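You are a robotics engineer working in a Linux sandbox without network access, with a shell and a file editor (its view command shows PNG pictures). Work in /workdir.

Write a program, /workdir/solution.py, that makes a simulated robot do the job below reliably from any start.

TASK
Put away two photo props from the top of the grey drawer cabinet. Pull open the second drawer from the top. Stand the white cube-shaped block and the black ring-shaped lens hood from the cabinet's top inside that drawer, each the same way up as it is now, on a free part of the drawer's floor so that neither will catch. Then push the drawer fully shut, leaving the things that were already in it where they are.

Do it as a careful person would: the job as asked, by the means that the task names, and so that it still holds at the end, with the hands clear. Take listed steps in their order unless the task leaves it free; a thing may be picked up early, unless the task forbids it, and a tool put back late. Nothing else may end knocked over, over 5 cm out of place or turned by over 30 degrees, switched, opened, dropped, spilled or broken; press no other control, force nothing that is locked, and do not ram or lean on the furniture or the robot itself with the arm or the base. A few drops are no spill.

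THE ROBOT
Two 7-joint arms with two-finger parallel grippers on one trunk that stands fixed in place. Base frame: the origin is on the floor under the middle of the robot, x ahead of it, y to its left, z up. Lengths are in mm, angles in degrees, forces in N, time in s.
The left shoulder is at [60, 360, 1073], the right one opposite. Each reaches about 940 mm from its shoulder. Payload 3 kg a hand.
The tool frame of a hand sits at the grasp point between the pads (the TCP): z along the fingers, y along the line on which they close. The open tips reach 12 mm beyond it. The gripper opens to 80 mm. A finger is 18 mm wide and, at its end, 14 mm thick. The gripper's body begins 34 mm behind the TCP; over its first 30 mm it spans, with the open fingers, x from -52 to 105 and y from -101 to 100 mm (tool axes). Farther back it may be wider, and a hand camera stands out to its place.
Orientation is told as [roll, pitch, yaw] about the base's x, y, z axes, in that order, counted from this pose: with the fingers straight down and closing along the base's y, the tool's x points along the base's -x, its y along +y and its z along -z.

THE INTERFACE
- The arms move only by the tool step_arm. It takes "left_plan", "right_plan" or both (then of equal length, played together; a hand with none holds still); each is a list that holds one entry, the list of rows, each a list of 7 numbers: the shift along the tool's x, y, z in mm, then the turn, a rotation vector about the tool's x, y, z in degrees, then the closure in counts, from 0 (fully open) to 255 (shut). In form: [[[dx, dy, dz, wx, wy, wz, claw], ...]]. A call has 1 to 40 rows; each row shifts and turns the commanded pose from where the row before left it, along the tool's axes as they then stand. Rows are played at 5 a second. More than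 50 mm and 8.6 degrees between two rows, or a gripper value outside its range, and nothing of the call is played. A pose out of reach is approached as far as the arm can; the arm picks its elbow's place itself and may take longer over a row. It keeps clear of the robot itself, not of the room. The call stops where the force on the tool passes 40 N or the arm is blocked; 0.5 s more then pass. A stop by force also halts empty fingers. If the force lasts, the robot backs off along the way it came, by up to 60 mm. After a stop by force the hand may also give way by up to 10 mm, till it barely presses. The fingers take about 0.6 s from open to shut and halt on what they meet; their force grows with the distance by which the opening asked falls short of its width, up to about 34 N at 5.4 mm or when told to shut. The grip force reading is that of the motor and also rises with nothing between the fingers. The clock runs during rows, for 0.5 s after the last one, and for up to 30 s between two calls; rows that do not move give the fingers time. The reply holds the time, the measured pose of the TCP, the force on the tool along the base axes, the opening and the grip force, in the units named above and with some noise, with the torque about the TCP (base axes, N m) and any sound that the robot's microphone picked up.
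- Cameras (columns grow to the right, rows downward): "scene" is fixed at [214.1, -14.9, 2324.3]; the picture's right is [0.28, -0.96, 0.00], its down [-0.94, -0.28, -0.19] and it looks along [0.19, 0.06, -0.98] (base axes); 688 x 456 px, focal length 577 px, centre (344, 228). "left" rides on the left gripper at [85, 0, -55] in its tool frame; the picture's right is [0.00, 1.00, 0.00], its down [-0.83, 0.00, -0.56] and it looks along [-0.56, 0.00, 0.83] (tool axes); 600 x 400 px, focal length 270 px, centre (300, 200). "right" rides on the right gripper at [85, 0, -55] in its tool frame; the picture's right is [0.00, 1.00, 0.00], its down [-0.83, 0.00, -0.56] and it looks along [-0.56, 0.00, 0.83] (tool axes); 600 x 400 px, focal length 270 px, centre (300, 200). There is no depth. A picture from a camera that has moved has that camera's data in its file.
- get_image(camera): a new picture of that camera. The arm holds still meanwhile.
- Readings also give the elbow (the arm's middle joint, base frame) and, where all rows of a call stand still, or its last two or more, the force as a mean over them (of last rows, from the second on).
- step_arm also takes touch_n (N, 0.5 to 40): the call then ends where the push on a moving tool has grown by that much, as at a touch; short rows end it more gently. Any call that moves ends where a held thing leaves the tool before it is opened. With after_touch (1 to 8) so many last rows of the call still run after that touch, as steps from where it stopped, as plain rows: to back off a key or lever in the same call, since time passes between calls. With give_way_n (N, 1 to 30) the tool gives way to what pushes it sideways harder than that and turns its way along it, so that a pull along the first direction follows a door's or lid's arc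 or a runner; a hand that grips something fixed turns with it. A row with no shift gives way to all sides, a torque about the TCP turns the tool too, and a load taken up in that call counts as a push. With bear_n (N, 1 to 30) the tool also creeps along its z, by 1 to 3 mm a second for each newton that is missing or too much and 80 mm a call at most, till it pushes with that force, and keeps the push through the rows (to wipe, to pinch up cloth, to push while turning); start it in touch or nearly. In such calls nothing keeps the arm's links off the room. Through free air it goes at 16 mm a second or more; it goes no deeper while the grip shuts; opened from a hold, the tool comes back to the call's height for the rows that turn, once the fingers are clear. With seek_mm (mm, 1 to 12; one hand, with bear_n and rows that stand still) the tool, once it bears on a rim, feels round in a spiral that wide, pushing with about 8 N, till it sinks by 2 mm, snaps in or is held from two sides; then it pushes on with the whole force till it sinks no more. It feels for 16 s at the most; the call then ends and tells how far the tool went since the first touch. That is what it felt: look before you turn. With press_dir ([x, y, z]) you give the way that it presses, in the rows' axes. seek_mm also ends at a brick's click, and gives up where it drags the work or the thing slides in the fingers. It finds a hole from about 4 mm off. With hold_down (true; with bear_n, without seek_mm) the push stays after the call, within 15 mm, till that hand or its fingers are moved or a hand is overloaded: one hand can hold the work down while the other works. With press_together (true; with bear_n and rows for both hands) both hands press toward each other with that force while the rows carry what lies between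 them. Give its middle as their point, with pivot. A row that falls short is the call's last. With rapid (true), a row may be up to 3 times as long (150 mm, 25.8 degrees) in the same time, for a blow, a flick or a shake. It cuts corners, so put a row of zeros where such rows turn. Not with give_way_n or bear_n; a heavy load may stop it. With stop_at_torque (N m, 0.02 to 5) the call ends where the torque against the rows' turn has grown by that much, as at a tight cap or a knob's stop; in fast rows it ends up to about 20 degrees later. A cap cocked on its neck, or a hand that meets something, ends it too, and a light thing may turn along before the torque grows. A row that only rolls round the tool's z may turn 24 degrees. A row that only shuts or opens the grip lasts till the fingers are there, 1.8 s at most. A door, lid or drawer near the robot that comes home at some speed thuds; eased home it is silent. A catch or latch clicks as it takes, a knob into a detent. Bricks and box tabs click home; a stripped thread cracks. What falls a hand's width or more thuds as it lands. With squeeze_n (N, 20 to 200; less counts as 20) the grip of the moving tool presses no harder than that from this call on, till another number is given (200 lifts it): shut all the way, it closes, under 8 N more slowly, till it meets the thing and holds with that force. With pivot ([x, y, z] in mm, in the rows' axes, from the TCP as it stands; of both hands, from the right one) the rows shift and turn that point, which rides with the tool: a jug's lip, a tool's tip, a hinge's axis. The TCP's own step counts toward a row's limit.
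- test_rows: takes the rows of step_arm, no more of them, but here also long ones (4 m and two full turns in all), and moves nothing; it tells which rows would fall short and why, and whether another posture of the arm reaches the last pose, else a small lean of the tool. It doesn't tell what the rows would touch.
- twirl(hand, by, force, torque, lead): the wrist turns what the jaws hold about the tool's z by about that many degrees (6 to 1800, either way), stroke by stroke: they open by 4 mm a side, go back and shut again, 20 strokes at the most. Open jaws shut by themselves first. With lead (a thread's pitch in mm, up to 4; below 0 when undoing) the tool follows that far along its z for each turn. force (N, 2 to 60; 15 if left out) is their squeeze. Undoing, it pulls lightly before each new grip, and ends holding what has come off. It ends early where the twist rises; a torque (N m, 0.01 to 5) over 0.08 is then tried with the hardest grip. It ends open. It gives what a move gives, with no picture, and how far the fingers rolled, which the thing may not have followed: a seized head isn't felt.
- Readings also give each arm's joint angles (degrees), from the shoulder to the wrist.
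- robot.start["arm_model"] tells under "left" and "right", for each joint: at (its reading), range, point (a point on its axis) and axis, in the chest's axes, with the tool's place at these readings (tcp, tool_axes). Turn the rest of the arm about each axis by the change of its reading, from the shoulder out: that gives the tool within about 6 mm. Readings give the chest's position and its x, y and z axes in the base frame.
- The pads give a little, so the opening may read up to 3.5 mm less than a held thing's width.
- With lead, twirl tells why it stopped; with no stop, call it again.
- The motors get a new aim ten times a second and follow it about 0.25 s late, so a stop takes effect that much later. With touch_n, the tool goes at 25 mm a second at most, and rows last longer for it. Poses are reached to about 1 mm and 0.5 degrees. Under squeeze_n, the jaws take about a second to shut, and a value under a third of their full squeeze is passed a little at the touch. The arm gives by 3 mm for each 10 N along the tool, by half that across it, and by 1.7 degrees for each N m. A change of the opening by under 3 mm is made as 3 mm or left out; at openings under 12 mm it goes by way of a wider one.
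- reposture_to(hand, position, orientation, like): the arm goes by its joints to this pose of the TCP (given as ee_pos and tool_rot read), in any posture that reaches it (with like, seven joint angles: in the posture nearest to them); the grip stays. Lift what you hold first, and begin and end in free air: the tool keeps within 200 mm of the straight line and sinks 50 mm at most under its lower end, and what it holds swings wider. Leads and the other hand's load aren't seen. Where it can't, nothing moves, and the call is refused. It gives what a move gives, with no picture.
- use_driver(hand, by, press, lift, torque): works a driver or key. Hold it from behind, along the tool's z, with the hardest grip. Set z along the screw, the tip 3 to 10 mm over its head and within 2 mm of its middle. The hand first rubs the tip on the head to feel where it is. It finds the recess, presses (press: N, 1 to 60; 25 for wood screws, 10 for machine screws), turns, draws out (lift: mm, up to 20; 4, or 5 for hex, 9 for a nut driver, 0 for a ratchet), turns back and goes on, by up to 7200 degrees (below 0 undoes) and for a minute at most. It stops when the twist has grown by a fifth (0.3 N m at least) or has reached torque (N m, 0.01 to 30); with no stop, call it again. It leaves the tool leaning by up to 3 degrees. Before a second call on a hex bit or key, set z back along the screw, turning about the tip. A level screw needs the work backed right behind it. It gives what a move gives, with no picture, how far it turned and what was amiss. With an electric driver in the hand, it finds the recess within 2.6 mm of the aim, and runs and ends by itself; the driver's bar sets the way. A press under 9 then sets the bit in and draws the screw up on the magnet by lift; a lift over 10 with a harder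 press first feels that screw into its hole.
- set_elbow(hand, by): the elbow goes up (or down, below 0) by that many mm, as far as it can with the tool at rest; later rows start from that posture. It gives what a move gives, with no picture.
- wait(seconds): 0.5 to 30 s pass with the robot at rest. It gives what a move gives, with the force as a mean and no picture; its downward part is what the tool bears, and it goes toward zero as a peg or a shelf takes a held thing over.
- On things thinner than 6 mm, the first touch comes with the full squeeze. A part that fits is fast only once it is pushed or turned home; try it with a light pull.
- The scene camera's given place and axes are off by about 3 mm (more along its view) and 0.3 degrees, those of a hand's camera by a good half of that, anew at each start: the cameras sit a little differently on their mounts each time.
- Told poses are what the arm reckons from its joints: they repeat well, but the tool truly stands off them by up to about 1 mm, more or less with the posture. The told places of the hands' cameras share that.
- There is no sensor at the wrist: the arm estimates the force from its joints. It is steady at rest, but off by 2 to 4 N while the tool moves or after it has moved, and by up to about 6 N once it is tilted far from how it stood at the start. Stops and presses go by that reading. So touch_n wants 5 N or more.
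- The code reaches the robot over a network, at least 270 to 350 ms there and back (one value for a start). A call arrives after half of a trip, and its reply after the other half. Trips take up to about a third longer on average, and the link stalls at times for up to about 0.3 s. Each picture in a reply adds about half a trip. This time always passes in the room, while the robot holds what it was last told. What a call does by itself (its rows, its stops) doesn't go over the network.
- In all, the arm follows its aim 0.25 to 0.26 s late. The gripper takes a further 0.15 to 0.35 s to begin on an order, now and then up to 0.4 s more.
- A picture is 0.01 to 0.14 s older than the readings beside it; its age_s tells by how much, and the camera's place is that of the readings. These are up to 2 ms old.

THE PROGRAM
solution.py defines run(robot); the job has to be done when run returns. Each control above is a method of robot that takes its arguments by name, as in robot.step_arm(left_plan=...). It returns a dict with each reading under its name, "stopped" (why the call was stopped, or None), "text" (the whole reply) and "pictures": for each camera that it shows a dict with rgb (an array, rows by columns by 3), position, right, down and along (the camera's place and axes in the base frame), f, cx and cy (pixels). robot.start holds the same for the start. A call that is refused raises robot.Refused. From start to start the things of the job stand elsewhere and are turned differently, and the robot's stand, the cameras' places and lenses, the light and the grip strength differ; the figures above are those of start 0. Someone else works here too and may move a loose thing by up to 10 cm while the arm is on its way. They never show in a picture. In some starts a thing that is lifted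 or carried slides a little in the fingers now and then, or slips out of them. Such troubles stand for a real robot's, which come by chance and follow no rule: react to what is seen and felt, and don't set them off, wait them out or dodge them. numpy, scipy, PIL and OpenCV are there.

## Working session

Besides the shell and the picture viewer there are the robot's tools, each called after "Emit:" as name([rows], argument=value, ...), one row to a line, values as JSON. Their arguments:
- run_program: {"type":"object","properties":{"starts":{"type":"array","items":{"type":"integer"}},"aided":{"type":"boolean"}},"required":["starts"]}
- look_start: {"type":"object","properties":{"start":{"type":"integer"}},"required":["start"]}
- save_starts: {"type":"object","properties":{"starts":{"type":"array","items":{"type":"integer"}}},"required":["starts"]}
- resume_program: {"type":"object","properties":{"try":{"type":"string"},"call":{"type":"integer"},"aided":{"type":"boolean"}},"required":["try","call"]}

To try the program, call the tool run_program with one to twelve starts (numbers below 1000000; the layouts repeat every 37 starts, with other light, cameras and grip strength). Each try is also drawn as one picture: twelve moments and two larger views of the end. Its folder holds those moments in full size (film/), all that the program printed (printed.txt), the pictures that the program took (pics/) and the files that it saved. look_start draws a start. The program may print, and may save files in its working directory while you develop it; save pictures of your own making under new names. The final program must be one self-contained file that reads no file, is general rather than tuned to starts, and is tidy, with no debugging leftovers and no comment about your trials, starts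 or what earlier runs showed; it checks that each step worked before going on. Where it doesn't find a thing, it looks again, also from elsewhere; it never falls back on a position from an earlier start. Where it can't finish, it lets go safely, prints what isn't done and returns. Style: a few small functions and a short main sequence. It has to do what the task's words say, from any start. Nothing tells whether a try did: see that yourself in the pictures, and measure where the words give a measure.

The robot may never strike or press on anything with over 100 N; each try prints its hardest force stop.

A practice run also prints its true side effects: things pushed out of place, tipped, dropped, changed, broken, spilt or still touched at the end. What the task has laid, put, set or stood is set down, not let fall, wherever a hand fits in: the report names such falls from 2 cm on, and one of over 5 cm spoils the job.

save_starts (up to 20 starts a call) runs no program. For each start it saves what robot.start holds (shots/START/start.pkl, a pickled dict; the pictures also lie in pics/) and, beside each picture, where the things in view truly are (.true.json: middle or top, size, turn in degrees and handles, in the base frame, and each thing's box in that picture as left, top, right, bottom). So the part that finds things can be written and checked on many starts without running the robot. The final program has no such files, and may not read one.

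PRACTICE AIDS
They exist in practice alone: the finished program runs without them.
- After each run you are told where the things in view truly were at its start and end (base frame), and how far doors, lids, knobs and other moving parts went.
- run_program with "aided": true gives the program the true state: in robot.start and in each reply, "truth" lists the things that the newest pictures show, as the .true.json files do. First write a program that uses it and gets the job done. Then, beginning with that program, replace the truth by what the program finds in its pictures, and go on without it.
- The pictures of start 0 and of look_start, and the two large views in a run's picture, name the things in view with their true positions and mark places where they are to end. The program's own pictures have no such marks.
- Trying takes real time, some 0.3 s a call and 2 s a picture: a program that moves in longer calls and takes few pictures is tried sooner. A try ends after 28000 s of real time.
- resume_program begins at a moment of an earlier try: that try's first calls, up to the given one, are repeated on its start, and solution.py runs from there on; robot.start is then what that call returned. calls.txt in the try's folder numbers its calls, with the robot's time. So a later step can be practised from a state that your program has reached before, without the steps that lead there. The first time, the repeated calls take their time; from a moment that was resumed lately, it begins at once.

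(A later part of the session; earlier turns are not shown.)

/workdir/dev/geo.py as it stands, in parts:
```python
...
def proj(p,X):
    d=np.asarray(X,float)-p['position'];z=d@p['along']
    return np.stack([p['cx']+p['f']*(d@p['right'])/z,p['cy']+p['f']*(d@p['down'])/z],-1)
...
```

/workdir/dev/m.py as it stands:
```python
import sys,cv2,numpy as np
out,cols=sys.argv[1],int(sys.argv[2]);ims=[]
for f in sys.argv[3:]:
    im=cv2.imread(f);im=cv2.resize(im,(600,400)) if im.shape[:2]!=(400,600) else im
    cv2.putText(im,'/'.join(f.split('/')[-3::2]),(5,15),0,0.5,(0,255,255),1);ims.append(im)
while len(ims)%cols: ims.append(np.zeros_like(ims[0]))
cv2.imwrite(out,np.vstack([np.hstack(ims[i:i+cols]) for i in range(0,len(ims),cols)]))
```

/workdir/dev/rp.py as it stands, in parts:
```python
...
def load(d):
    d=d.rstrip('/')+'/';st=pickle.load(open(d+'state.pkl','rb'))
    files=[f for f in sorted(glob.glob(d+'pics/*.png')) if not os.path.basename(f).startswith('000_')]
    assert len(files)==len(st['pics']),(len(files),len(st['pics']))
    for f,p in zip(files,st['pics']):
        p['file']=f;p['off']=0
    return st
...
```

```bash
cd /workdir && sed -n 470,960p dev/prog.py
```

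```text
    return max(found, key=lambda item: item[0])


def find_prop(prop, views, area, level, taken=None):
    """The prop's best likeness in the area, off what is taken: its merit (over 0 if it counts) and place."""
    places = grid(np.arange(area[0] + 15, area[1] - 15, 6), np.arange(area[2] + 15, area[3] - 15, 6),
                  [level], [0] if prop.round else np.arange(0, 90, 10))
    if taken:
        places = places[taken.distance(places[:, :3]) > 20]
    score, place = search(hood_match if prop.round else block_match, views, places, 0 if prop.round else 1)
    return score - LIKENESS[level], place


def silhouette(view, prop, place, area):
    """The cells of the area that the prop hides from this view."""
    rays = carried(frames(place), hull(prop)) - view.eye
    points = view.eye + rays * (place[2] - view.eye[2]) / rays[:, 2:]
    mask = np.zeros(cells(area, 0).shape[:2], np.uint8)
    corners = np.rint((points[:, 1::-1] - (area[2], area[0])) / CELL).astype(np.int32)
    return ndimage.binary_dilation(cv2.fillConvexPoly(mask, cv2.convexHull(corners), 1), iterations=4)


def map_things(views, area, level, props):
    """Which cells of a surface are covered by something dark, and which by anything but the props."""
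    points = cells(area, level)
    dark = covered = behind = np.ones(points.shape[:2], bool)
    for view in views:
        image = view.at(points)
        shaded = np.any([0 * behind] + [silhouette(view, *each, area) for each in props.items()], 0)
        hidden = np.isnan(image) | shaded
        image[hidden] = np.nanmedian(image)
        coarse = ndimage.median_filter(image[::6, ::6], 17, mode="reflect")
        image -= cv2.resize(coarse, image.shape[::-1])
        if level == TOP:        # pale things show against the speckled top, thin rims against the plain floor
            faint = ndimage.binary_opening(cv2.GaussianBlur(image, (0, 0), 2) > 0.2, iterations=3)
        else:
            faint = ndimage.binary_fill_holes(ndimage.black_tophat(image, 5) > 0.15)
        black = ndimage.binary_fill_holes(ndimage.binary_closing(image < -0.45, iterations=2))
        dark = dark & (ndimage.binary_fill_holes(image < -0.75) | hidden)
        covered = covered & (black | faint | hidden)
        behind = behind & shaded
    blobs, _ = ndimage.label(covered & ~behind, np.ones((3, 3)))
    return ndimage.binary_opening(dark & ~behind, iterations=6), (blobs > 0) & (np.bincount(blobs.ravel())[blobs] > 12)


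def footprint(prop, place, area, margin=0.0):
    """The cells of the area that the prop stands on."""
    own = (cells(area, place[2]) - place[:3]) @ flat((0, 0, 0), place[3])[:3, :3]
    return np.linalg.norm(own, 2 if prop.round else np.inf, axis=-1) < prop.foot + margin


def find_cabinet(left, right):
    """Sets the room's frame from the four handles: roughly from afar, then from in front of them."""
    room = left.room
    right.rest()
    left.rest()
    points = grid(np.arange(-300, 300, 6), np.arange(-300, 300, 25), [0])
    places = np.vstack([np.c_[carried(flat((650, 100, 0), heading), points), np.full(len(points), heading)]
                        for heading in range(0, 91, 5)])
    for position, heading in (((400, 0, 1200), 45), ((350, 150, 1150), 10), ((500, -100, 1150), 70)):
        left.slide(tool(position, heading), 40)
        score, place = search(bar_match(BARS), [left.look()], places, 0.6)
        if score > 0.4:
            room.frame = frames(place)
            place = find_bars(left, BARS, 0.0)
            room.frame = room.frame @ frames(place)
            return
    raise Trouble("the cabinet's handles were not found")


def find_bars(arm, heights, pulled):
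    """The place of these handles, looked for about so far out."""
    places = grid(np.arange(-60, 60, 4) - pulled, np.arange(-30, 31, 10), [0], (-3, 0, 3))
    for aside in (0, 80, -60):
        view = arm.look_from((-min(pulled + 170, 330), aside, 960), (-pulled, aside, BAR))
        score, place = search(bar_match(heights), [view], places, 0.4)
        if score > 0.25:
            return place
    raise Trouble("the drawer's handle was not found")


def survey(arm, aside):
    """Two views each of the drawer's floor and the cabinet's top."""
    arm.park()
    views = {FLOOR: [arm.look_from((-200, y + aside, 1020), (-150, y, FLOOR)) for y in (140, -60)],
             TOP: [arm.look_from((-100, y + aside, 1320), (185, y, TOP)) for y in (30, 210)]}
    arm.park()
    return views


def find_props(room, views):
    """The places of the props that are seen standing on the top or, beside what was there before, in the drawer."""
    places = {}
    for prop in PROPS:
        found = [find_prop(prop, views[TOP], TOP_AREA, TOP)]
        if room.contents:
            found.append(find_prop(prop, views[FLOOR], room.drawer_area(), FLOOR, room.contents))
        merit, place = max(found, key=lambda item: item[0])
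        if merit > 0:
            places[prop] = place
    return places


def note_things(room, views, places, wanted):
    """Maps both surfaces. The props get their own heights, and the wanted one is left out."""
    for level, area in ((TOP, TOP_AREA), (FLOOR, room.drawer_area())):
        here = {prop: place for prop, place in places.items() if place[2] == level}
        dark, covered = map_things(views[level], area, level, here)
        room.things[level] = [Patch(area, covered, level, LOW[level])]
        room.things[level] += [Patch(area, footprint(prop, place, area), level, prop.height)
                               for prop, place in here.items() if prop is not wanted]
        if level == TOP:
            room.things[TOP].append(Patch(area, ndimage.binary_dilation(dark, iterations=4), TOP, TALL))
    room.contents = room.contents or room.things[FLOOR][0]
    room.things[FLOOR].append(room.contents)


# ---------------------------------------------------------------- planning

Plan = namedtuple("Plan", "merit arm tilt place spot")


def hold_of(prop, tilt):
    """The tool's pose in the prop's frame: over its middle, as far as a tilted hand can get there."""
    if prop.round:
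        return tool((0, 0, prop.grip_height), 0, tilt)
    beyond = tilt - np.clip(tilt, -30, 30)
    return tool((-0.6 * beyond, 0, prop.grip_height + 0.45 * np.clip(abs(tilt) - 20, 0, 10)), 0, tilt)


def hand_gaps(room, poses, rises):
    points = np.concatenate([carried(poses, HAND[:, :3]) + (0, 0, rise) for rise in rises], -2)
    return room.clearance(points, np.tile(HAND[:, 3], len(rises)))


def picks(arm, prop, place, hold):
    """The two best ways round to take the prop with this hold: merit, place, joint angles."""
    headings = np.arange(0, 360, 15) if prop.round else place[3] + np.arange(0, 360, 90)
    places = grid(*place[:3, None], headings)
    grasps, options = frames(places) @ hold, []
    for turned, grasp, gap in zip(places, grasps, hand_gaps(arm.room, grasps, (0, 30, HOVER))):
        if gap > 4 and np.linalg.norm(carried(grasp, np.array([[0, 0, -207]])) - arm.shoulder()) < 815:
            route = arm.route(arm.joints(), arm.pose(), [shifted(grasp, z=HOVER), grasp])
            if route.ease >= 0:
                twist = abs(route.joints[6] - arm.limits[6].mean())
                options.append((min(gap, 20) + min(route.ease, 25) - 0.02 * twist, turned, route.joints))
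    return sorted(options, key=lambda option: -option[0])[:1 if prop.round else 2]


def drawer_spots(room, prop, later):
    """Free places on the drawer's floor and their merits; a later prop is left room in front."""
    area = room.drawer_area()
    points = grid(np.arange(area[0] + 30, -5, 6), np.arange(area[2] + 30, area[3] - 30, 10), [FLOOR])
    free = room.clearance(points[:, None], standing_on=FLOOR)
    points, free = points[free > prop.foot + 6], free[free > prop.foot + 6]
    spots = np.array([(*point, heading) for point in points for heading in range(-180, 180, 20)]).reshape(-1, 4)
    gaps = np.minimum(*[room.clearance(carried(frames(places), hull(prop)), standing_on=FLOOR)
                        for places in (spots, mouths(spots))])
    if later:
        apart = carried(np.linalg.inv(frames(spots)), points)
        apart = np.linalg.norm(np.maximum(np.abs(apart) - prop.foot, 0), axis=-1)
        left_over = np.where(points[:, 0] < spots[:, :1] - 60, np.minimum(apart, free) - later.foot, 0)
        gaps = np.minimum(gaps, left_over.max(1, initial=0) - 5)
    return spots[gaps > 6], 2 * np.minimum(gaps[gaps > 6], 25)


def mouths(spots):
    """The places from which a prop is led level to its spots: in the drawer, clear of the handle above."""
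    result = spots + (0, 0, LIFT, 0)
    result[..., 0] = np.where(spots[..., 2] == FLOOR, np.minimum(spots[..., 0], -70), spots[..., 0])
    return result


def nearer_spots(arm, prop, place):
    """Free places on the top from which this arm can take the prop from straight above."""
    points = grid(np.arange(80, 500, 25), np.arange(-220, 221, 25), [TOP])
    away = np.linalg.norm(points[:, :2] - place[:2], axis=1)
    near = np.linalg.norm(points[:, :2] - arm.shoulder()[:2], axis=1) < 770
    gaps = arm.room.clearance(points[:, None], standing_on=TOP) - prop.foot * (1 if prop.round else 1.42)
    keep = near & (gaps > 20) & (away > 40) & (away < 320)
    merits = 0.4 * np.minimum(gaps, 80) - 0.1 * away - 0.03 * points[:, 0]
    turns = (0, -30, 30, -60, 60)
    spots = np.array([(*point, place[3] + turn) for point in points[keep] for turn in turns]).reshape(-1, 4)
    return spots, np.repeat(merits[keep], len(turns)) - np.tile(np.abs(turns), keep.sum()) * 0.1


def way_in(spot, hold):
    """The tool's poses at the spot's mouth, over the spot and on it."""
    return frames(np.array([mouths(spot), spot + (0, 0, LIFT, 0), spot])) @ hold


def carry_route(arm, joints, prop, hold, lifted, spot):
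    """The way of the loaded hand from just over its grasp to just over the spot. It turns while the prop is
    low over the top and crosses the edge squarely, so that a prop that slips is likely to land flat."""
    poses = way_in(spot, hold)
    brink = [flat((BRINK, spot[1], TOP), spot[3]) @ hold] if spot[2] < TOP < lifted[2, 3] else []
    load = carried(np.linalg.inv(hold), np.vstack([hull(prop), outline(prop) * prop.foot - (0, 0, SAG)]))
    route = arm.route(joints, lifted, poses[:2], load, brink)
    return route if route.ease < 0 else route._replace(ease=min(route.ease, arm.follow(route.joints, poses[2:])[1]))


def fitting(room, hold, spots, merits):
    """The spots where there is room for the hand with this hold, and their merits."""
    gaps = np.full(len(spots), 14.0)
    for places, rise in [(spots, 0), (spots, LIFT)] + [(mouths(spots), rise) for rise in range(0, 275, 25)]:
        free = gaps > 4
        if free.any():
            gaps[free] = np.minimum(gaps[free], hand_gaps(room, frames(places[free]) @ hold, [rise]))
    return spots[gaps > 4], (merits + 2.5 * gaps)[gaps > 4]


def best_spot(arm, joints, prop, hold, lifted, spots, merits):
    """The best of the spots that the arm can carry the prop to: merit, spot."""
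    best = (-np.inf, None)
    for _ in range(16):
        if len(spots) == 0 or merits.max() + 25 <= best[0]:
            break
        spot = spots[merits.argmax()]
        ease = carry_route(arm, joints, prop, hold, lifted, spot).ease
        if ease >= 0 and merits.max() + min(ease, 25) > best[0]:
            best = (merits.max() + min(ease, 25), spot)
        others = (spots[:, 3] != spot[3]) | (np.linalg.norm(spots[:, :2] - spot[:2], axis=1) > 60)
        spots, merits = spots[others], merits[others]
    return best


def plan_move(left, right, prop, place, later, failed):
    """Straight into the drawer if the hand fits there, else first to a handier place on the top; or None."""
    spots = drawer_spots(left.room, prop, later)
    barred = [(plan.arm, plan.tilt) for plan in failed if np.linalg.norm(plan.place[:3] - place[:3]) < 15]
    for arm, direct in ((left, True), (left, False), (right, False)):
        plans = []
        for tilt in (0, 10, -10, 20, -20, 30, -30) + (() if direct else (38, -38, 46, -46, -54)):
            hold = hold_of(prop, tilt)
            for merit, turned, joints in [] if (arm, tilt) in barred else picks(arm, prop, place, hold):
                choice = fitting(arm.room, hold, *(spots if direct else nearer_spots(left, prop, turned)))
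                more, spot = best_spot(arm, joints, prop, hold, shifted(frames(turned) @ hold, z=LIFT), *choice)
                if spot is not None:
                    plans.append(Plan(merit + more - 0.4 * abs(tilt), arm, tilt, turned, spot))
        if plans or place[2] == FLOOR or len(spots[0]) == 0:
            break
    return max(plans, key=lambda plan: plan.merit, default=None)


# ---------------------------------------------------------------- steps

def on_handle(x, dip):
    """The left hand's pose on the handle, the fingers dipping by that angle from the level."""
    return flat((x, 0, BAR)) @ pitched(90 - dip) @ tool((0, 0, 2), -90, 10)


def close_on_handle(arm):
    if not 7 < arm.grip(SHUT, give_way_n=4, squeeze_n=20) < 16:
        raise Trouble("the fingers missed the handle")


def take_handle(arm):
    wide = arm.room.pulled > AJAR
    grasp = on_handle(-arm.room.pulled, 43 if wide else 25)
    arm.go(shifted(grasp @ flat((0, 0, -45)), x=-15, z=130) if wide else shifted(grasp, x=-130, z=60))
    arm.closure = ASTRIDE
    arm.slide(grasp @ flat((0, 0, -35)))
    arm.slide(grasp, 5, touch_n=9)
    close_on_handle(arm)


def roll_on_handle(arm, angle):
    """Swings the hand round the bar: steeper to clear the robot's body, flatter to clear the cabinet."""
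    run_drawer(arm, AJAR + 10)
    arm.grip(200)
    bar = flat((arm.pose() @ flat((0, 0, 2)))[:3, 3])
    arm.slide(bar @ pitched(-angle) @ np.linalg.inv(bar) @ arm.pose())
    close_on_handle(arm)


def run_drawer(arm, pulled):
    """Slides the held drawer until it is so far out; it stops where something catches."""
    start, inward = arm.pose(), arm.room.pulled - pulled
    try:
        arm.slide(shifted(start, x=inward), 14, give_way_n=8, touch_n=20 if inward > 0 else 30)
    finally:
        arm.room.pulled -= arm.pose()[0, 3] - start[0, 3]
    if not 7 < arm.read("finger_gap") < 16:
        raise Trouble("the handle slipped out of the fingers")


def leave_handle(arm):
    if arm.closure != OPEN:
        arm.grip(ASTRIDE)
        arm.slide(arm.pose() @ flat((0, 0, -35)))
        arm.slide(shifted(arm.pose(), *((-10, 0, 130) if arm.room.pulled > AJAR else (-90, 0, 50))))
        arm.grip(OPEN)


def pull(arm):
    """Draws the held drawer out as far as the arm can go and the robot's body leaves room."""
    room = arm.room
    if room.pulled <= AJAR:
        roll_on_handle(arm, 18)
    for pulled in range(400, WIDE, -10):
        corners = carried(room.frame, grid([35 - pulled], (-297, 297), [0]))
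        end = shifted(arm.pose(), x=room.pulled - pulled)
        away = end @ flat((0, 0, -40))
        if corners[:, 0].min() > TRUNK_FRONT + 9 and arm.can_play([end, away, shifted(away, x=-10, z=130)]):
            return run_drawer(arm, pulled)
    raise Trouble("the arm cannot draw it out far enough")


def push(arm):
    """Eases the held drawer home until it meets its stop."""
    room = arm.room
    if room.pulled > AJAR:
        roll_on_handle(arm, -18)
    run_drawer(arm, min(15, room.pulled))
    arm.play(line(arm.pose(), shifted(arm.pose(), x=room.pulled + 12), 2), touch_n=12)
    room.pulled = 0.0


def work_drawer(arm, stroke, least, most):
    """Makes the stroke until the handle is seen to be between so far out."""
    room = arm.room
    room.things[FLOOR] = []
    for attempt in range(4):
        room.pulled = -find_bars(arm, [BAR], room.pulled)[0]
        if attempt and least < room.pulled < most:
            return
        if attempt == 3:
            raise Trouble(f"the drawer stays {room.pulled:.0f} mm out")
        try:
            take_handle(arm)
            stroke(arm)
        except Trouble as trouble:
            print(f"drawer: {trouble}")
        leave_handle(arm)


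def look_again(arm, prop, place):
    """The prop's place as the hand sees it from close by, with the heading that is nearest to the given one."""
    area = (place[0] - 35, place[0] + 35, place[1] - 35, place[1] + 35)
    merit, seen = find_prop(prop, [arm.look()], area, place[2])
    seen[3] = place[3] + (0 if prop.round else (seen[3] - place[3] + 45) % 90 - 45)
    if merit < 0 or np.linalg.norm(seen[:2] - place[:2]) > 14 or abs(seen[3] - place[3]) > 10:
        raise Trouble("it is no longer where it was seen")
    return seen


def holds(arm, prop):
    return 2 * prop.head - 8 < arm.read("finger_gap") < 2 * prop.foot + 3 and arm.read("finger_force") > 8


def take(plan, prop):
    """Closes the fingers on the prop; returns the hold as it came out."""
    arm, hold = plan.arm, hold_of(prop, plan.tilt)
    arm.go(shifted(frames(plan.place) @ hold, z=HOVER))
    frame = frames(look_again(arm, prop, plan.place))
    arm.slide(shifted(frame @ hold, z=HOVER - 10))
    arm.slide(frame @ hold, 5, touch_n=7)
    arm.grip(SHUT, squeeze_n=200)
    if not holds(arm, prop):
        raise Trouble("the fingers missed it")
    hold = np.linalg.inv(frame) @ arm.pose()
    hold[1, 3] = 0
    return hold


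def carry(arm, prop, hold, spot):
    """Lifts the prop and brings it just over the spot; tells whether it is still in the fingers."""
    lifted = shifted(arm.pose(), z=LIFT)
    path, _, ease = carry_route(arm, arm.joints(), prop, hold, lifted, spot)
    if ease < 0:
        raise Trouble("there is no clear way to carry it")
    path = np.vstack([line(arm.pose(), lifted, 12), path])
    try:
        arm.move(path)
    except Trouble:
        if holds(arm, prop):
            arm.retrace(path)
            raise
    return holds(arm, prop)


def touch_down(arm, depth):
    """Lowers the hand by up to that much; tells whether something stopped it."""
    return not arm.play(line(arm.pose(), shifted(arm.pose(), z=-depth), 3), touch_n=7)


def set_down(arm, hold, spot):
    """Lowers the prop till it touches, lets go and draws back."""
    if not touch_down(arm, LIFT + 10):
        raise Trouble("it met no floor")
    arm.grip(OPEN)
    mouth, over, _ = way_in(spot, hold)
    arm.move(np.vstack([line(arm.pose(), over, 10), line(over, mouth, 15), line(mouth, shifted(mouth, z=40))]))


def let_go(arm, prop):
    """Ends a move that went wrong: sets down what is still held, and lifts the open hand away."""
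    if arm.closure == SHUT and holds(arm, prop):
        touch_down(arm, 400)
    arm.grip(OPEN)
    arm.play(line(arm.pose(), shifted(arm.pose(), z=LIFT), 10), touch_n=10)


def move_prop(plan, prop, failed):
    """Carries out the plan and tells whether the prop was set down. A plan that can't be kept to is noted."""
    arm = plan.arm
    try:
        hold = take(plan, prop)
        if carry(arm, prop, hold, plan.spot):
            set_down(arm, hold, plan.spot)
            return True
        print(f"{prop.name}: it slipped out of the fingers")
    except (Trouble, arm.robot.Refused) as trouble:
        print(f"{prop.name}: {trouble}")
        failed.append(plan)
    let_go(arm, prop)
    return False


def stands_free(room, prop, place):
    return place[2] == FLOOR and room.contents.distance(carried(frames(place), hull(prop))).min() > 0


def stow_props(left, right):
    """Looks, moves the first prop that is not yet stowed, and so on till both are seen in the drawer."""
    room, asides, placed, failed = left.room, [0, 70, -70], set(), []
    for _ in range(20):
        views = survey(left, asides[0])
        places = find_props(room, views)
        free = {prop for prop, place in places.items() if stands_free(room, prop, place)}
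        waiting = [prop for prop in PROPS if prop not in placed & free]
        if not waiting:
            return
        prop, later, plan = *(waiting + [None])[:2], None
        if prop in places and len(failed) < 6:
            note_things(room, views, places, prop)
            plan = plan_move(left, right, prop, places[prop], later, failed)
        if plan:
            placed = placed | {prop} if move_prop(plan, prop, failed) else placed - {prop}
            if plan.arm is right:
                right.park()
        elif prop in free:
            placed.add(prop)
        elif len(asides) > 1:
            asides.pop(0)
        else:
            raise Trouble(f"the {prop.name} " + ("cannot be moved there" if prop in places else "is not to be seen"))
    raise Trouble("too many moves went wrong")


def run(robot):
    room = Room()
    left, right = Arm(robot, "left", room), Arm(robot, "right", room)
    steps = {"finding the cabinet": lambda: find_cabinet(left, right),
             "opening the drawer": lambda: work_drawer(left, pull, WIDE, 460),
             "standing the props in it": lambda: stow_props(left, right),
             "shutting the drawer": lambda: work_drawer(left, push, -10, 5),
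             "drawing the hand back": left.park}
    for done, step in enumerate(steps.values()):
        try:
            step()
        except (Trouble, robot.Refused) as trouble:
            print(f"Not done: {', '.join(list(steps)[done:])} ({trouble})")
            for arm in (left, right):
                if arm.closure != OPEN:
                    arm.grip(OPEN)
            return
```

```bash
cd /workdir && ls shots/32 shots/32/pics && cat dev/t10.py && cat dev/all10.sh && python - <<'E'
import json,glob
for s in range(37):
    f=glob.glob(f'shots/{s}/pics/*scene.true.json')
    d=json.load(open(f[0]))
    if s==32: print(json.dumps(d)[:3000])
E
```

```text
shots/32:
pics
start.pkl

shots/32/pics:
000_left.json
000_left.png
000_left.true.json
000_right.json
000_right.png
000_right.true.json
000_scene.json
000_scene.png
000_scene.true.json
# offline planner test on saved layouts with maps from a real run
import sys,time,json,pickle,glob;sys.path.insert(0,'dev')
from prog import *
import geo,prog
np.set_printoptions(precision=1,suppress=True,linewidth=200)
d='runs/009_start0/'
st=pickle.load(open(d+'state.pkl','rb'))
P=[geo.load(f) for f in sorted(glob.glob(d+'pics/*_left.png'))]
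V=[View(p,st['frame']) for p in P]
r0=Room();r0.frame=st['frame'];r0.pulled=st['pulled']
_,dcov=map_things(V[2:4],r0.drawer_area(),FLOOR,{})
known={e:find_prop(e,V[4:6],TOP_AREA,TOP)[1] for e in (BLOCK,HOOD)}
tdark,tcov=map_things(V[4:6],TOP_AREA,TOP,known);tcov[:30,:30]=0;tdark[:30,:30]=0
EASE=[]
class Rb: pass
def setup(s):
    S=pickle.load(open(f'shots/{s}/start.pkl','rb'))
    T=sum([json.load(open(f'shots/{s}/pics/000_{c}.true.json'))['things'] for c in ['scene','left','right']],[])
    H=[t for t in T if t['name'].startswith('second')][0]['handles'][0]
    room=Room();room.frame=flat((H[0],H[1],0),45);inv=np.linalg.inv(room.frame)
    pl={}
    for prop,key in((BLOCK,'block'),(HOOD,'fifty-five millimetre lens')):
        t=[t for t in T if key in t['name']]
        if t: pl[prop]=np.r_[carried(inv,np.array([t[0]['centre']],float))[0,:2],TOP,(t[0]['yaw']-45)%90 if not prop.round else 0]
    rb=Rb();rb.start=S
    return room,Arm(rb,'left',room),Arm(rb,'right',room),pl,H
def put(arm,joints):
    pose=arm.room.frame@arm.chain(joints)[0]
    arm.reply=dict(arm.reply);arm.reply[arm.side+'_ee_pos']=pose[:3,3];arm.reply[arm.side+'_joint angles']=joints
    arm.reply[arm.side+'_tool_rot']=Rotation.from_matrix(pose[:3,:3]@np.diag([-1.,1,-1])).as_euler('xyz',degrees=True)
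def fake(arm):
    def move(path,**k):
        r=arm.follow(arm.joints(),path)
        if r[1]<0: raise Trouble('ik')
        EASE.append(r[1])
        put(arm,r[0])
    def rep(hand,position,orientation,like):
        g=np.linalg.inv(arm.room.frame)@tool(position,orientation[2])
        like=np.array(like,float);put(arm,arm.follow(like,line(arm.chain(like)[0],g))[0]);arm.reply['stopped']=None;return arm.reply
    arm.robot=Rb();arm.robot.reposture_to=rep
    arm.move=move;arm.play=lambda path,**k:put(arm,arm.follow(arm.joints(),path)[0]);arm.look=lambda:None
def maps(room,pl,wanted):
    a=room.drawer_area();n=cells(a,0).shape[0]
    cov=np.vstack([dcov,np.zeros((50,dcov.shape[1]),bool)])[:n]
    room.things[FLOOR]=[Patch(a,cov,FLOOR,LOW[FLOOR])]+[Patch(a,footprint(p,x,a),FLOOR,p.height) for p,x in pl.items() if x[2]==FLOOR]
    room.things[TOP]=[Patch(TOP_AREA,tcov,TOP,LOW[TOP]),Patch(TOP_AREA,ndimage.binary_dilation(tdark,iterations=4),TOP,TALL)]+[Patch(TOP_AREA,footprint(p,x,TOP_AREA),TOP,p.height) for p,x in pl.items() if x[2]==TOP and p is not wanted]
def trial(s,change=None,pulled=None):
    room,L,R,pl,H=setup(s);fake(L);fake(R)
    if change: change(pl)
    out=[]
    R.rest();L.rest()
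    room.pulled=pulled or min(400,10*int((35+(H[0]-172)*2**.5-297)/10))
    print(s,H[:2],room.pulled)
    for prop,other in((BLOCK,HOOD),(HOOD,None)):
        if prop not in pl: continue
        for k in range(4):
            maps(room,pl,prop);survey(L,0);t=time.time()
            plan=plan_move(L,R,prop,pl[prop],other,[])
            if plan is None: print('   FAIL',prop.name,round(time.time()-t,1));return False
            hold=hold_of(prop,plan.tilt)
            print('   ',prop.name[:5],plan.arm.side[0],'m %.0f tilt %.0f'%(plan.merit,np.degrees(np.arctan2(hold[0,2],-hold[2,2]))),plan.place[[0,1,3]],plan.spot,'gaps %.0f %.0f %.0f'%(hand_gaps(room,(flat(plan.place[:3],plan.place[3])@hold)[None],[0])[0],room.clearance(carried(frames(plan.spot[None]),hull(prop)),standing_on=plan.spot[2])[0],hand_gaps(room,way_in(plan.spot,hold),[0]).min()),'cpu %.1f'%(time.time()-t))
            A=plan.arm;g=flat(plan.place[:3],plan.place[3])@hold
            A.go(shifted(g,z=HOVER));A.slide(g);A.slide(shifted(g,z=LIFT));A.move(carry_route(A,A.joints(),prop,hold,A.pose(),plan.spot).path);A.slide(way_in(plan.spot,hold)[0]);A.slide(shifted(A.pose(),z=40))
            print('ease %.0f'%min(EASE),'J3 %.0f'%A.joints()[2]);EASE.clear()
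            if A is R: R.park()
            pl[prop]=plan.spot.copy()
            if plan.spot[2]==FLOOR: break
        else: print('   FAIL loops');return False
    return True
if __name__=='__main__':
    for s in map(int,sys.argv[1:]):
        try: trial(s)
        except Exception as e: print('   EXC',repr(e))
cd /workdir; export OMP_NUM_THREADS=1 OPENBLAS_NUM_THREADS=1
python dev/t10.py $(seq 0 12) > /tmp/a.txt 2>&1 & python dev/t10.py $(seq 13 25) > /tmp/b.txt 2>&1; wait; cat /tmp/a.txt /tmp/b.txt | tr -s ' ' | tr '\n' '|' | sed 's/|\([0-9]\)/\n\1/g'
{"time_s": 0.0, "things": [{"name": "second gear cabinet drawer", "centre": [450.0, 739.0, 609.0], "handles": [[450.0, 507.0, 625.0]], "moves": "slides", "axis": [0.0, -1.0, 0.0], "now": 0.0, "shut_open": [0.0, 445.0], "box": [355, 191, 464, 353]}, {"name": "square display block", "centre": [487.0, 552.0, 905.0], "size": [70.0, 70.0, 70.0], "yaw": 151.0, "tilt": 0, "foot_top_z": [870.0, 940.0], "box": [401, 219, 448, 264]}, {"name": "fifty-five millimetre lens hood", "centre": [484.0, 919.0, 891.0], "size": [77.0, 73.0, 42.0], "yaw": 84.0, "tilt": 0, "foot_top_z": [870.0, 912.0], "box": [565, 113, 613, 157]}, {"name": "grey card", "centre": [330.0, 705.0, 871.0], "size": [130.0, 180.0, 2.0], "yaw": -6.0, "tilt": 0, "foot_top_z": [870.0, 872.0], "box": [406, 77, 503, 180]}, {"name": "short spare divider", "centre": [597.0, 685.0, 887.0], "size": [37.0, 120.0, 94.0], "yaw": 97.0, "tilt": 90, "foot_top_z": [867.0, 908.0], "box": [483, 220, 557, 295]}, {"name": "top gear cabinet drawer", "centre": [450.0, 739.0, 744.0], "handles": [[450.0, 507.0, 761.0]], "moves": "slides", "axis": [0.0, -1.0, 0.0], "now": 0.0, "shut_open": [0.0, 445.0], "box": [356, 201, 415, 288]}]}
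```

```bash
cd /workdir && python dev/m.py /tmp/m.png 3 shots/32/pics/000_scene.png shots/32/pics/000_left.png shots/32/pics/000_right.png shots/35/pics/000_scene.png shots/35/pics/000_left.png shots/35/pics/000_right.png; ls runs | tail -15
```

```text
022_start785
022_start802
022_start83
022_start94
023_start26
023_start27
023_start28
023_start29
023_start30
023_start31
023_start32
023_start33
023_start34
023_start35
023_start36
```

View /tmp/m.png

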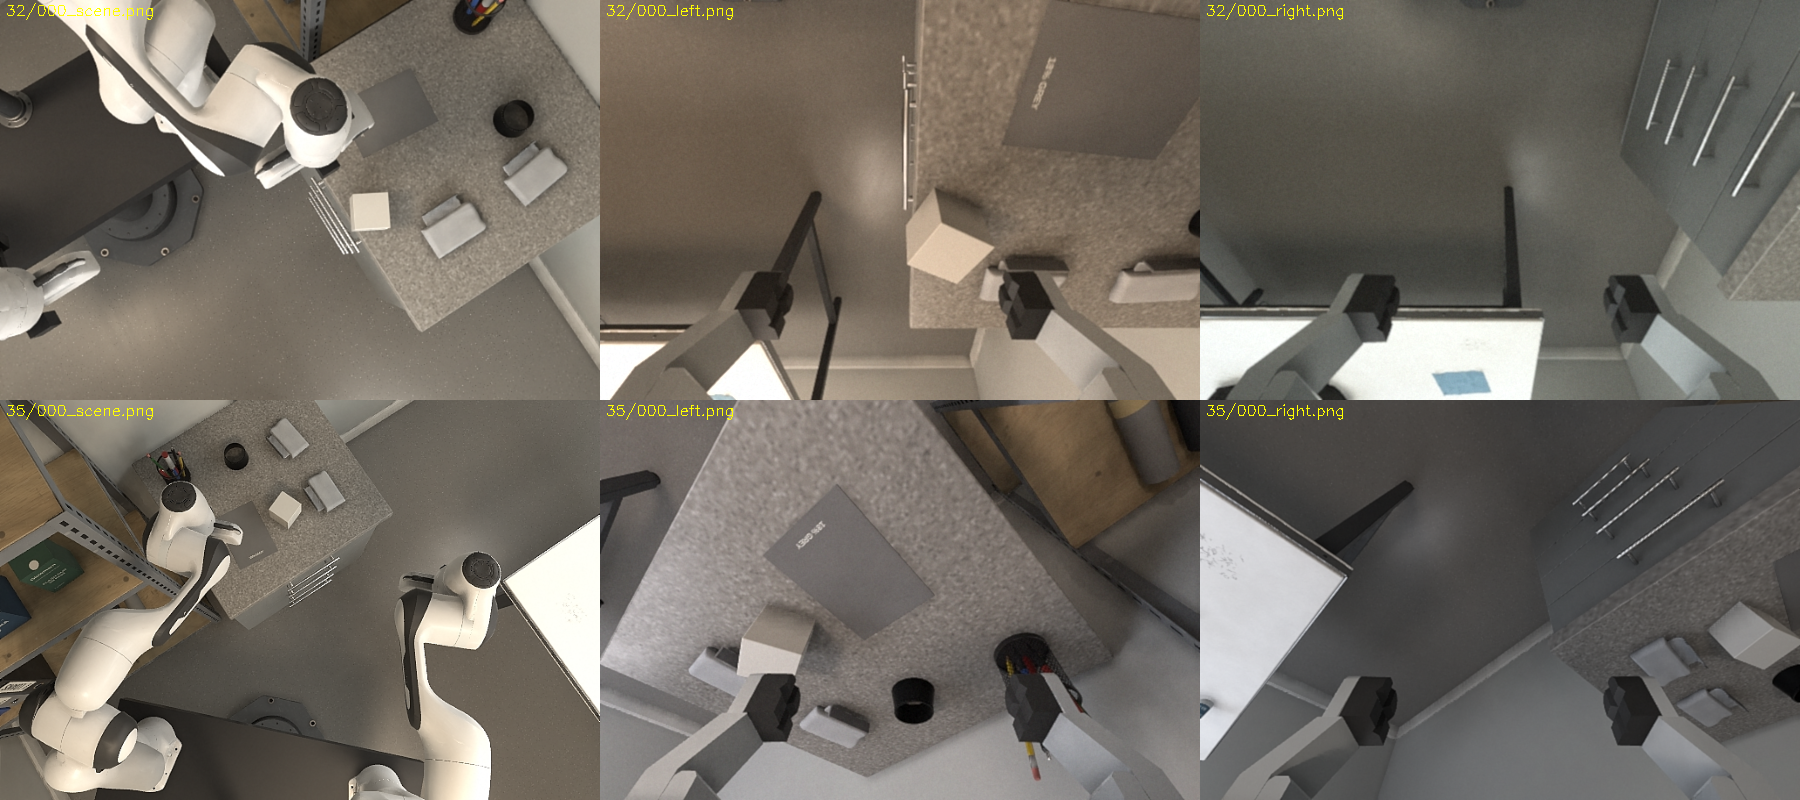

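```bash
cd /workdir && python - <<'E'
import json,glob,pickle,numpy as np
for s in list(range(37))+[69,106]:
    T=sum([json.load(open(f'shots/{s}/pics/000_{c}.true.json'))['things'] for c in ['scene','left','right']],[])
    H=[t for t in T if t['name'].startswith('second')]
    S=pickle.load(open(f'shots/{s}/start.pkl','rb'))
    h=H[0] if H else None
    print(s,h and h['handles'][0][:2],h and h['axis'],np.round(S['left_ee_pos']),np.round(S['right_ee_pos']),np.round(S['pictures']['scene']['position']),np.round(S['pictures']['scene']['right'],2))
E
```

```text
0 [641.0, 76.0] [-0.71, -0.71, 0.0] [ 594.  285. 1195.] [ 556. -101. 1145.] [ 214.  -15. 2324.] [ 0.28 -0.96  0.  ]
1 [641.0, 146.0] [-0.71, -0.71, 0.0] [ 482.  293. 1158.] [ 652. -147. 1196.] [ 157.  -47. 2308.] [ 0.43 -0.9   0.  ]
2 [641.0, 146.0] [-0.71, -0.71, 0.0] [ 432.  308. 1092.] [ 614. -182. 1166.] [ 536.   62. 2016.] [-0.71 -0.71 -0.01]
3 [747.0, 111.0] [-0.71, -0.71, 0.0] [ 592.  366. 1163.] [ 596. -208. 1116.] [ 272.  145. 2290.] [-0.33 -0.94  0.  ]
4 [677.0, 111.0] [-0.71, -0.71, 0.0] [ 525.  271. 1099.] [ 596. -188. 1112.] [ 418.  -33. 1984.] [ 0.52 -0.85  0.  ]
5 [677.0, 40.0] [-0.71, -0.71, 0.0] [ 495.  261. 1188.] [ 551. -203. 1151.] [ 414.   96. 1996.] [-0.33 -0.94  0.  ]
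6 [641.0, 146.0] [-0.71, -0.71, 0.0] [ 519.  397. 1164.] [ 552.  -74. 1179.] [ 380.  242. 1998.] [-0.51 -0.86  0.  ]
7 [677.0, 182.0] [-0.71, -0.71, 0.0] [ 440.  311. 1101.] [ 679.  -91. 1130.] [ 340.  196. 1983.] [-0.09 -1.    0.  ]
8 [677.0, 111.0] [-0.71, -0.71, 0.0] [ 428.  302. 1187.] [ 621. -145. 1192.] [ 382.  142. 1998.] [-0.05 -1.    0.  ]
9 [641.0, 146.0] [-0.71, -0.71, 0.0] [ 576.  342. 1154.] [ 546. -112. 1126.] [ 184.  228. 2306.] [-0.29 -0.96  0.  ]
10 [677.0, 111.0] [-0.71, -0.71, 0.0] [ 526.  276. 1127.] [ 666. -163. 1091.] [ 625. -118. 2000.] [0.9  0.44 0.  ]
11 [641.0, 76.0] [-0.71, -0.71, 0.0] [ 541.  299. 1116.] [ 576. -230. 1157.] [ 411.  -81. 2347.] [ 0.91 -0.42  0.  ]
12 [677.0, 111.0] [-0.71, -0.71, 0.0] [ 491.  376. 1194.] [ 606. -215. 1156.] [ 364. -160. 1964.] [ 0.75 -0.67  0.  ]
13 [641.0, 146.0] [-0.71, -0.71, 0.0] [ 565.  377. 1174.] [ 572. -220. 1183.] [ 386. -146. 1983.] [ 0.51 -0.86  0.  ]
14 [641.0, 76.0] [-0.71, -0.71, 0.0] [ 528.  284. 1162.] [ 600. -164. 1151.] [ 568.  -19. 2013.] [0.96 0.28 0.  ]
15 [641.0, 76.0] [-0.71, -0.71, 0.0] [ 544.  296. 1102.] [ 528. -179. 1132.] [ 602. -372. 1920.] [0.95 0.32 0.  ]
16 [712.0, 76.0] [-0.71, -0.71, 0.0] [ 508.  271. 1139.] [ 535. -235. 1109.] [ 271.   -5. 2302.] [ 0.15 -0.99  0.  ]
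17 [677.0, 182.0] [-0.71, -0.71, 0.0] [ 445.  427. 1137.] [ 538.  -62. 1157.] [ 197.  116. 2299.] [ 0.24 -0.97  0.  ]
18 [677.0, 111.0] [-0.71, -0.71, 0.0] [ 607.  290. 1181.] [ 571. -141. 1106.] [ 319.   95. 1972.] [-0.34 -0.94  0.  ]
19 [712.0, 147.0] [-0.71, -0.71, 0.0] [ 436.  293. 1160.] [ 532. -127. 1094.] [ 548.   41. 2002.] [ 0.89 -0.46  0.  ]
20 [606.0, 111.0] [-0.71, -0.71, 0.0] [ 464.  312. 1168.] [ 659. -229. 1098.] [ 265. -260. 1926.] [ 0.81 -0.59  0.  ]
21 [606.0, 111.0] [-0.71, -0.71, 0.0] [ 476.  261. 1090.] [ 540. -181. 1164.] [ 231.  -95. 1949.] [ 0.43 -0.9   0.  ]
22 [677.0, 182.0] [-0.71, -0.71, 0.0] [ 524.  343. 1106.] [ 579. -108. 1191.] [ 627.   31. 2030.] [0.89 0.46 0.  ]
23 [641.0, 76.0] [-0.71, -0.71, 0.0] [ 563.  247. 1127.] [ 557. -161. 1198.] [ 230. -112. 1956.] [ 0.53 -0.85  0.  ]
24 [677.0, 111.0] [-0.71, -0.71, 0.0] [ 531.  281. 1096.] [ 640. -233. 1132.] [ 336.  -26. 1968.] [ 0.61 -0.79  0.  ]
25 [606.0, 182.0] [-0.71, -0.71, 0.0] [ 556.  387. 1117.] [ 657.  -96. 1126.] [  91. -123. 2273.] [ 0.48 -0.88  0.  ]
26 [712.0, 76.0] [-0.71, -0.71, 0.0] [ 469.  336. 1180.] [ 594. -152. 1098.] [ 400.  139. 1979.] [-0.16 -0.99  0.  ]
27 [641.0, 76.0] [-0.71, -0.71, 0.0] [ 543.  359. 1167.] [ 546. -122. 1149.] [ 294.   82. 1970.] [ 0.06 -1.    0.  ]
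28 [712.0, 76.0] [-0.71, -0.71, 0.0] [ 476.  206. 1142.] [ 587. -268. 1198.] [ 641.  -27. 2027.] [-0.71 -0.71 -0.  ]
29 [677.0, 111.0] [-0.71, -0.71, 0.0] [ 451.  307. 1182.] [ 626. -133. 1192.] [ 491.   81. 2018.] [-0.71 -0.71 -0.02]
30 [641.0, 76.0] [-0.71, -0.71, 0.0] [ 572.  334. 1115.] [ 562. -208. 1198.] [ 335.  -25. 2000.] [ 0.35 -0.94  0.  ]
31 [712.0, 147.0] [-0.71, -0.71, 0.0] [ 491.  259. 1173.] [ 600. -143. 1118.] [ 395.   42. 2340.] [ 0.48 -0.88  0.  ]
32 [450.0, 507.0] [0.0, -1.0, 0.0] [ 352.  495. 1096.] [ 334.   31. 1167.] [ 489.  378. 2007.] [0.54 0.84 0.  ]
33 [677.0, 111.0] [-0.71, -0.71, 0.0] [ 498.  303. 1101.] [ 632. -127. 1123.] [ 177.   -6. 2290.] [ 0.28 -0.96  0.  ]
34 [677.0, 111.0] [-0.71, -0.71, 0.0] [ 506.  320. 1099.] [ 612. -164. 1145.] [ 305.   96. 2328.] [ 0.14 -0.99  0.  ]
35 [677.0, -30.0] [-0.71, -0.71, 0.0] [ 647.  256. 1118.] [ 601. -332. 1192.] [ 356.  -45. 2344.] [ 0.2  -0.98  0.  ]
36 [677.0, 182.0] [-0.71, -0.71, 0.0] [ 512.  314. 1096.] [ 620. -210. 1131.] [ 298. -145. 1922.] [ 0.53 -0.84  0.  ]
69 [450.0, 507.0] [0.0, -1.0, 0.0] [ 334.  481. 1127.] [ 477.   90. 1110.] [ 876.  310. 1916.] [0.34 0.94 0.  ]
106 [450.0, 507.0] [0.0, -1.0, 0.0] [ 389.  493. 1116.] [ 476.   91. 1132.] [ 736.  343. 1967.] [0.52 0.85 0.  ]
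```

```bash
cd /workdir && cat dev/geo.py | head -60; python - <<'E'
import sys;sys.path.insert(0,'dev')
import geo,cv2,numpy as np
out=[]
for s in (32,69,106):
    p=geo.load(f'shots/{s}/pics/000_scene.png')
    im=cv2.resize(p['rgb'][...,::-1].copy(),None,fx=1.3,fy=1.3)
    im=np.uint8(255*(im/255.)**.6)
    def pr(P):
        r=np.array(P,float)-p['position'];z=r@p['along'];return (int(1.3*(p['cx']+p['f']*(r@p['right'])/z)),int(1.3*(p['cy']+p['f']*(r@p['down'])/z)))
    for x,z,c in((150,740,(0,255,0)),(163,740,(0,0,255))):
        for y in range(-500,501,50): cv2.circle(im,pr((x,y,z)),1,c,-1)
    for P in((153,542,696),(747,542,696),(152,512,870),(750,512,870)): cv2.circle(im,pr(P),3,(255,0,0),1)
    out.append(im)
cv2.imwrite('/tmp/m.png',np.hstack(out[:2]))
E
```

```text
import numpy as np,pickle,json,cv2
np.set_printoptions(precision=1,suppress=True,linewidth=200)
u=np.array([-1,-1,0])/2**.5;v=np.array([-1,1,0])/2**.5;Z=np.array([0,0,1.])
def load(path):
    p=json.load(open(path[:-4]+'.json'));p={k:np.array(x) if isinstance(x,list) else x for k,x in p.items()}
    p['rgb']=cv2.imread(path)[:,:,::-1].copy();return p
def proj(p,X):
    d=np.asarray(X,float)-p['position'];z=d@p['along']
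    return np.stack([p['cx']+p['f']*(d@p['right'])/z,p['cy']+p['f']*(d@p['down'])/z],-1)
def ray(p,px):
    r=p['along']+(px[0]-p['cx'])/p['f']*p['right']+(px[1]-p['cy'])/p['f']*p['down'];return r/np.linalg.norm(r)
def tri(obs):
    A=0;b=0
    for p,px in obs:
        r=ray(p,px);M=np.eye(3)-np.outer(r,r);A=A+M;b=b+M@p['position']
    X=np.linalg.solve(A,b);return X,[np.linalg.norm(proj(p,X)-px) for p,px in obs]
def onplane(p,px,n,c):
    r=ray(p,px);return p['position']+r*(c-p['position']@n)/(r@n)
def dlz(X,H): X=np.array(X)-[H[0],H[1],0];return np.array([-X@u,X@v,X[2]])
def xyz(P,H): P=np.array(P,float);return np.array([H[0],H[1],0])-P[...,:1]*u+P[...,1:2]*v+P[...,2:]*Z
def crop(p,x0,y0,x1,y1,k,out,gain=1):
    im=cv2.resize(p['rgb'][y0:y1,x0:x1,::-1],None,fx=k,fy=k,interpolation=cv2.INTER_CUBIC)
    if gain!=1: im=(255*(im/255)**(1/gain)).astype(np.uint8)
    cv2.imwrite(out,im)
```

View /tmp/m.png

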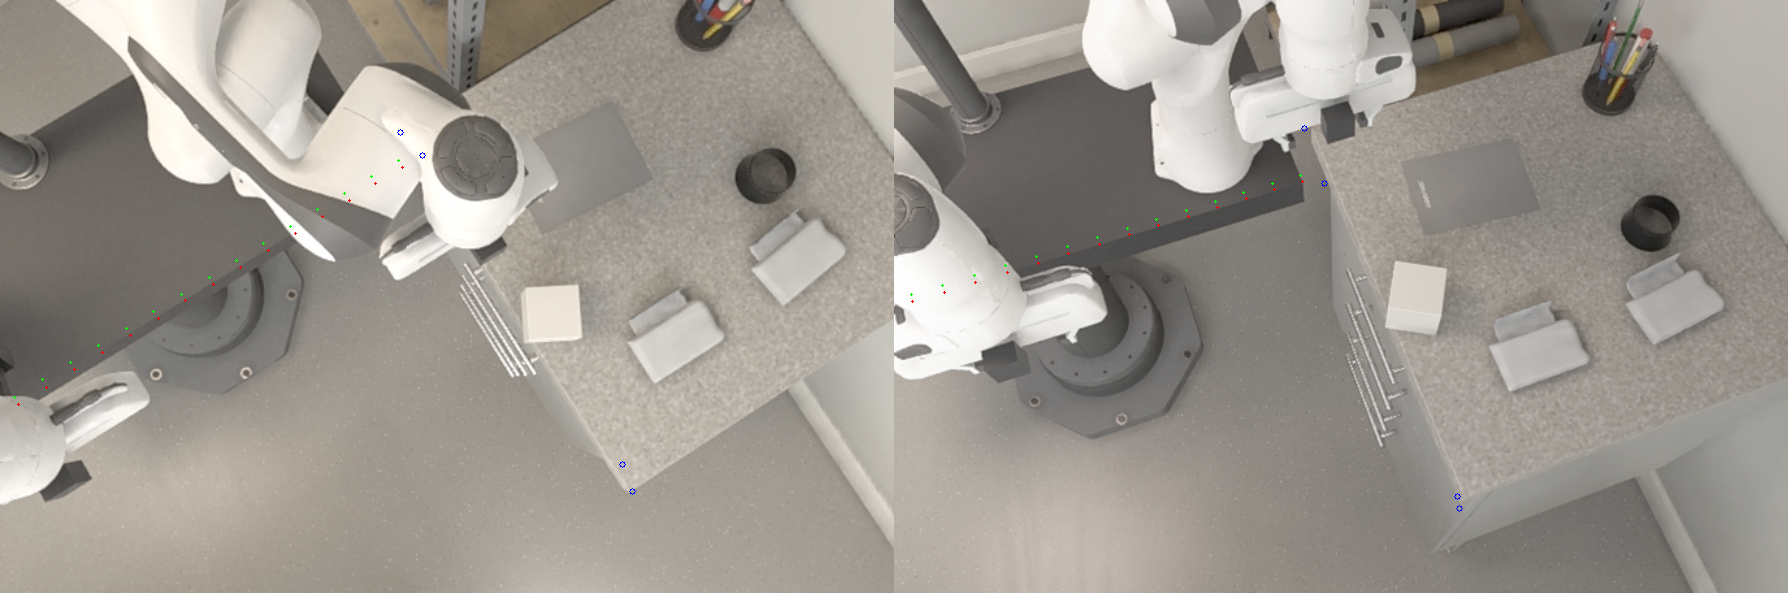

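```bash
cd /workdir && python - <<'E'
import sys;sys.path.insert(0,'dev')
import geo,cv2,numpy as np
out=[]
for s in (69,106,28,22):
    p=geo.load(f'shots/{s}/pics/000_scene.png')
    c=geo.proj(p,(163,450 if s>40 else 0,720));print(s,p['position'],c)
    x0,y0=int(c[0]-50),int(c[1]-40);k=8
    if x0<0 or y0<0 or y0+80>456 or x0+100>688: continue
    im=cv2.resize(p['rgb'][y0:y0+80,x0:x0+100,::-1].copy(),None,fx=k,fy=k,interpolation=cv2.INTER_CUBIC)
    im=np.uint8(255*np.clip(im/200.,0,1)**.6)
    for x,z,col in((163,740,(0,0,255)),(163,700,(0,255,0)),(163,676,(255,0,0))):
        for y in range(-500,501,25): cv2.circle(im,tuple(np.int32((geo.proj(p,(x,y,z))-(x0,y0))*k).tolist()),2,col,-1)
    out.append(im)
cv2.imwrite('/tmp/m.png',np.hstack(out[:2]))
E
```

```text
69 [ 875.5  310.  1916.1] [293.4 150.9]
106 [ 735.9  343.2 1967.4] [247.4 153.6]
28 [ 641.4  -26.9 2027.1] [499.2 400.8]
22 [ 627.1   31.3 2030.1] [141.7 214.1]
```

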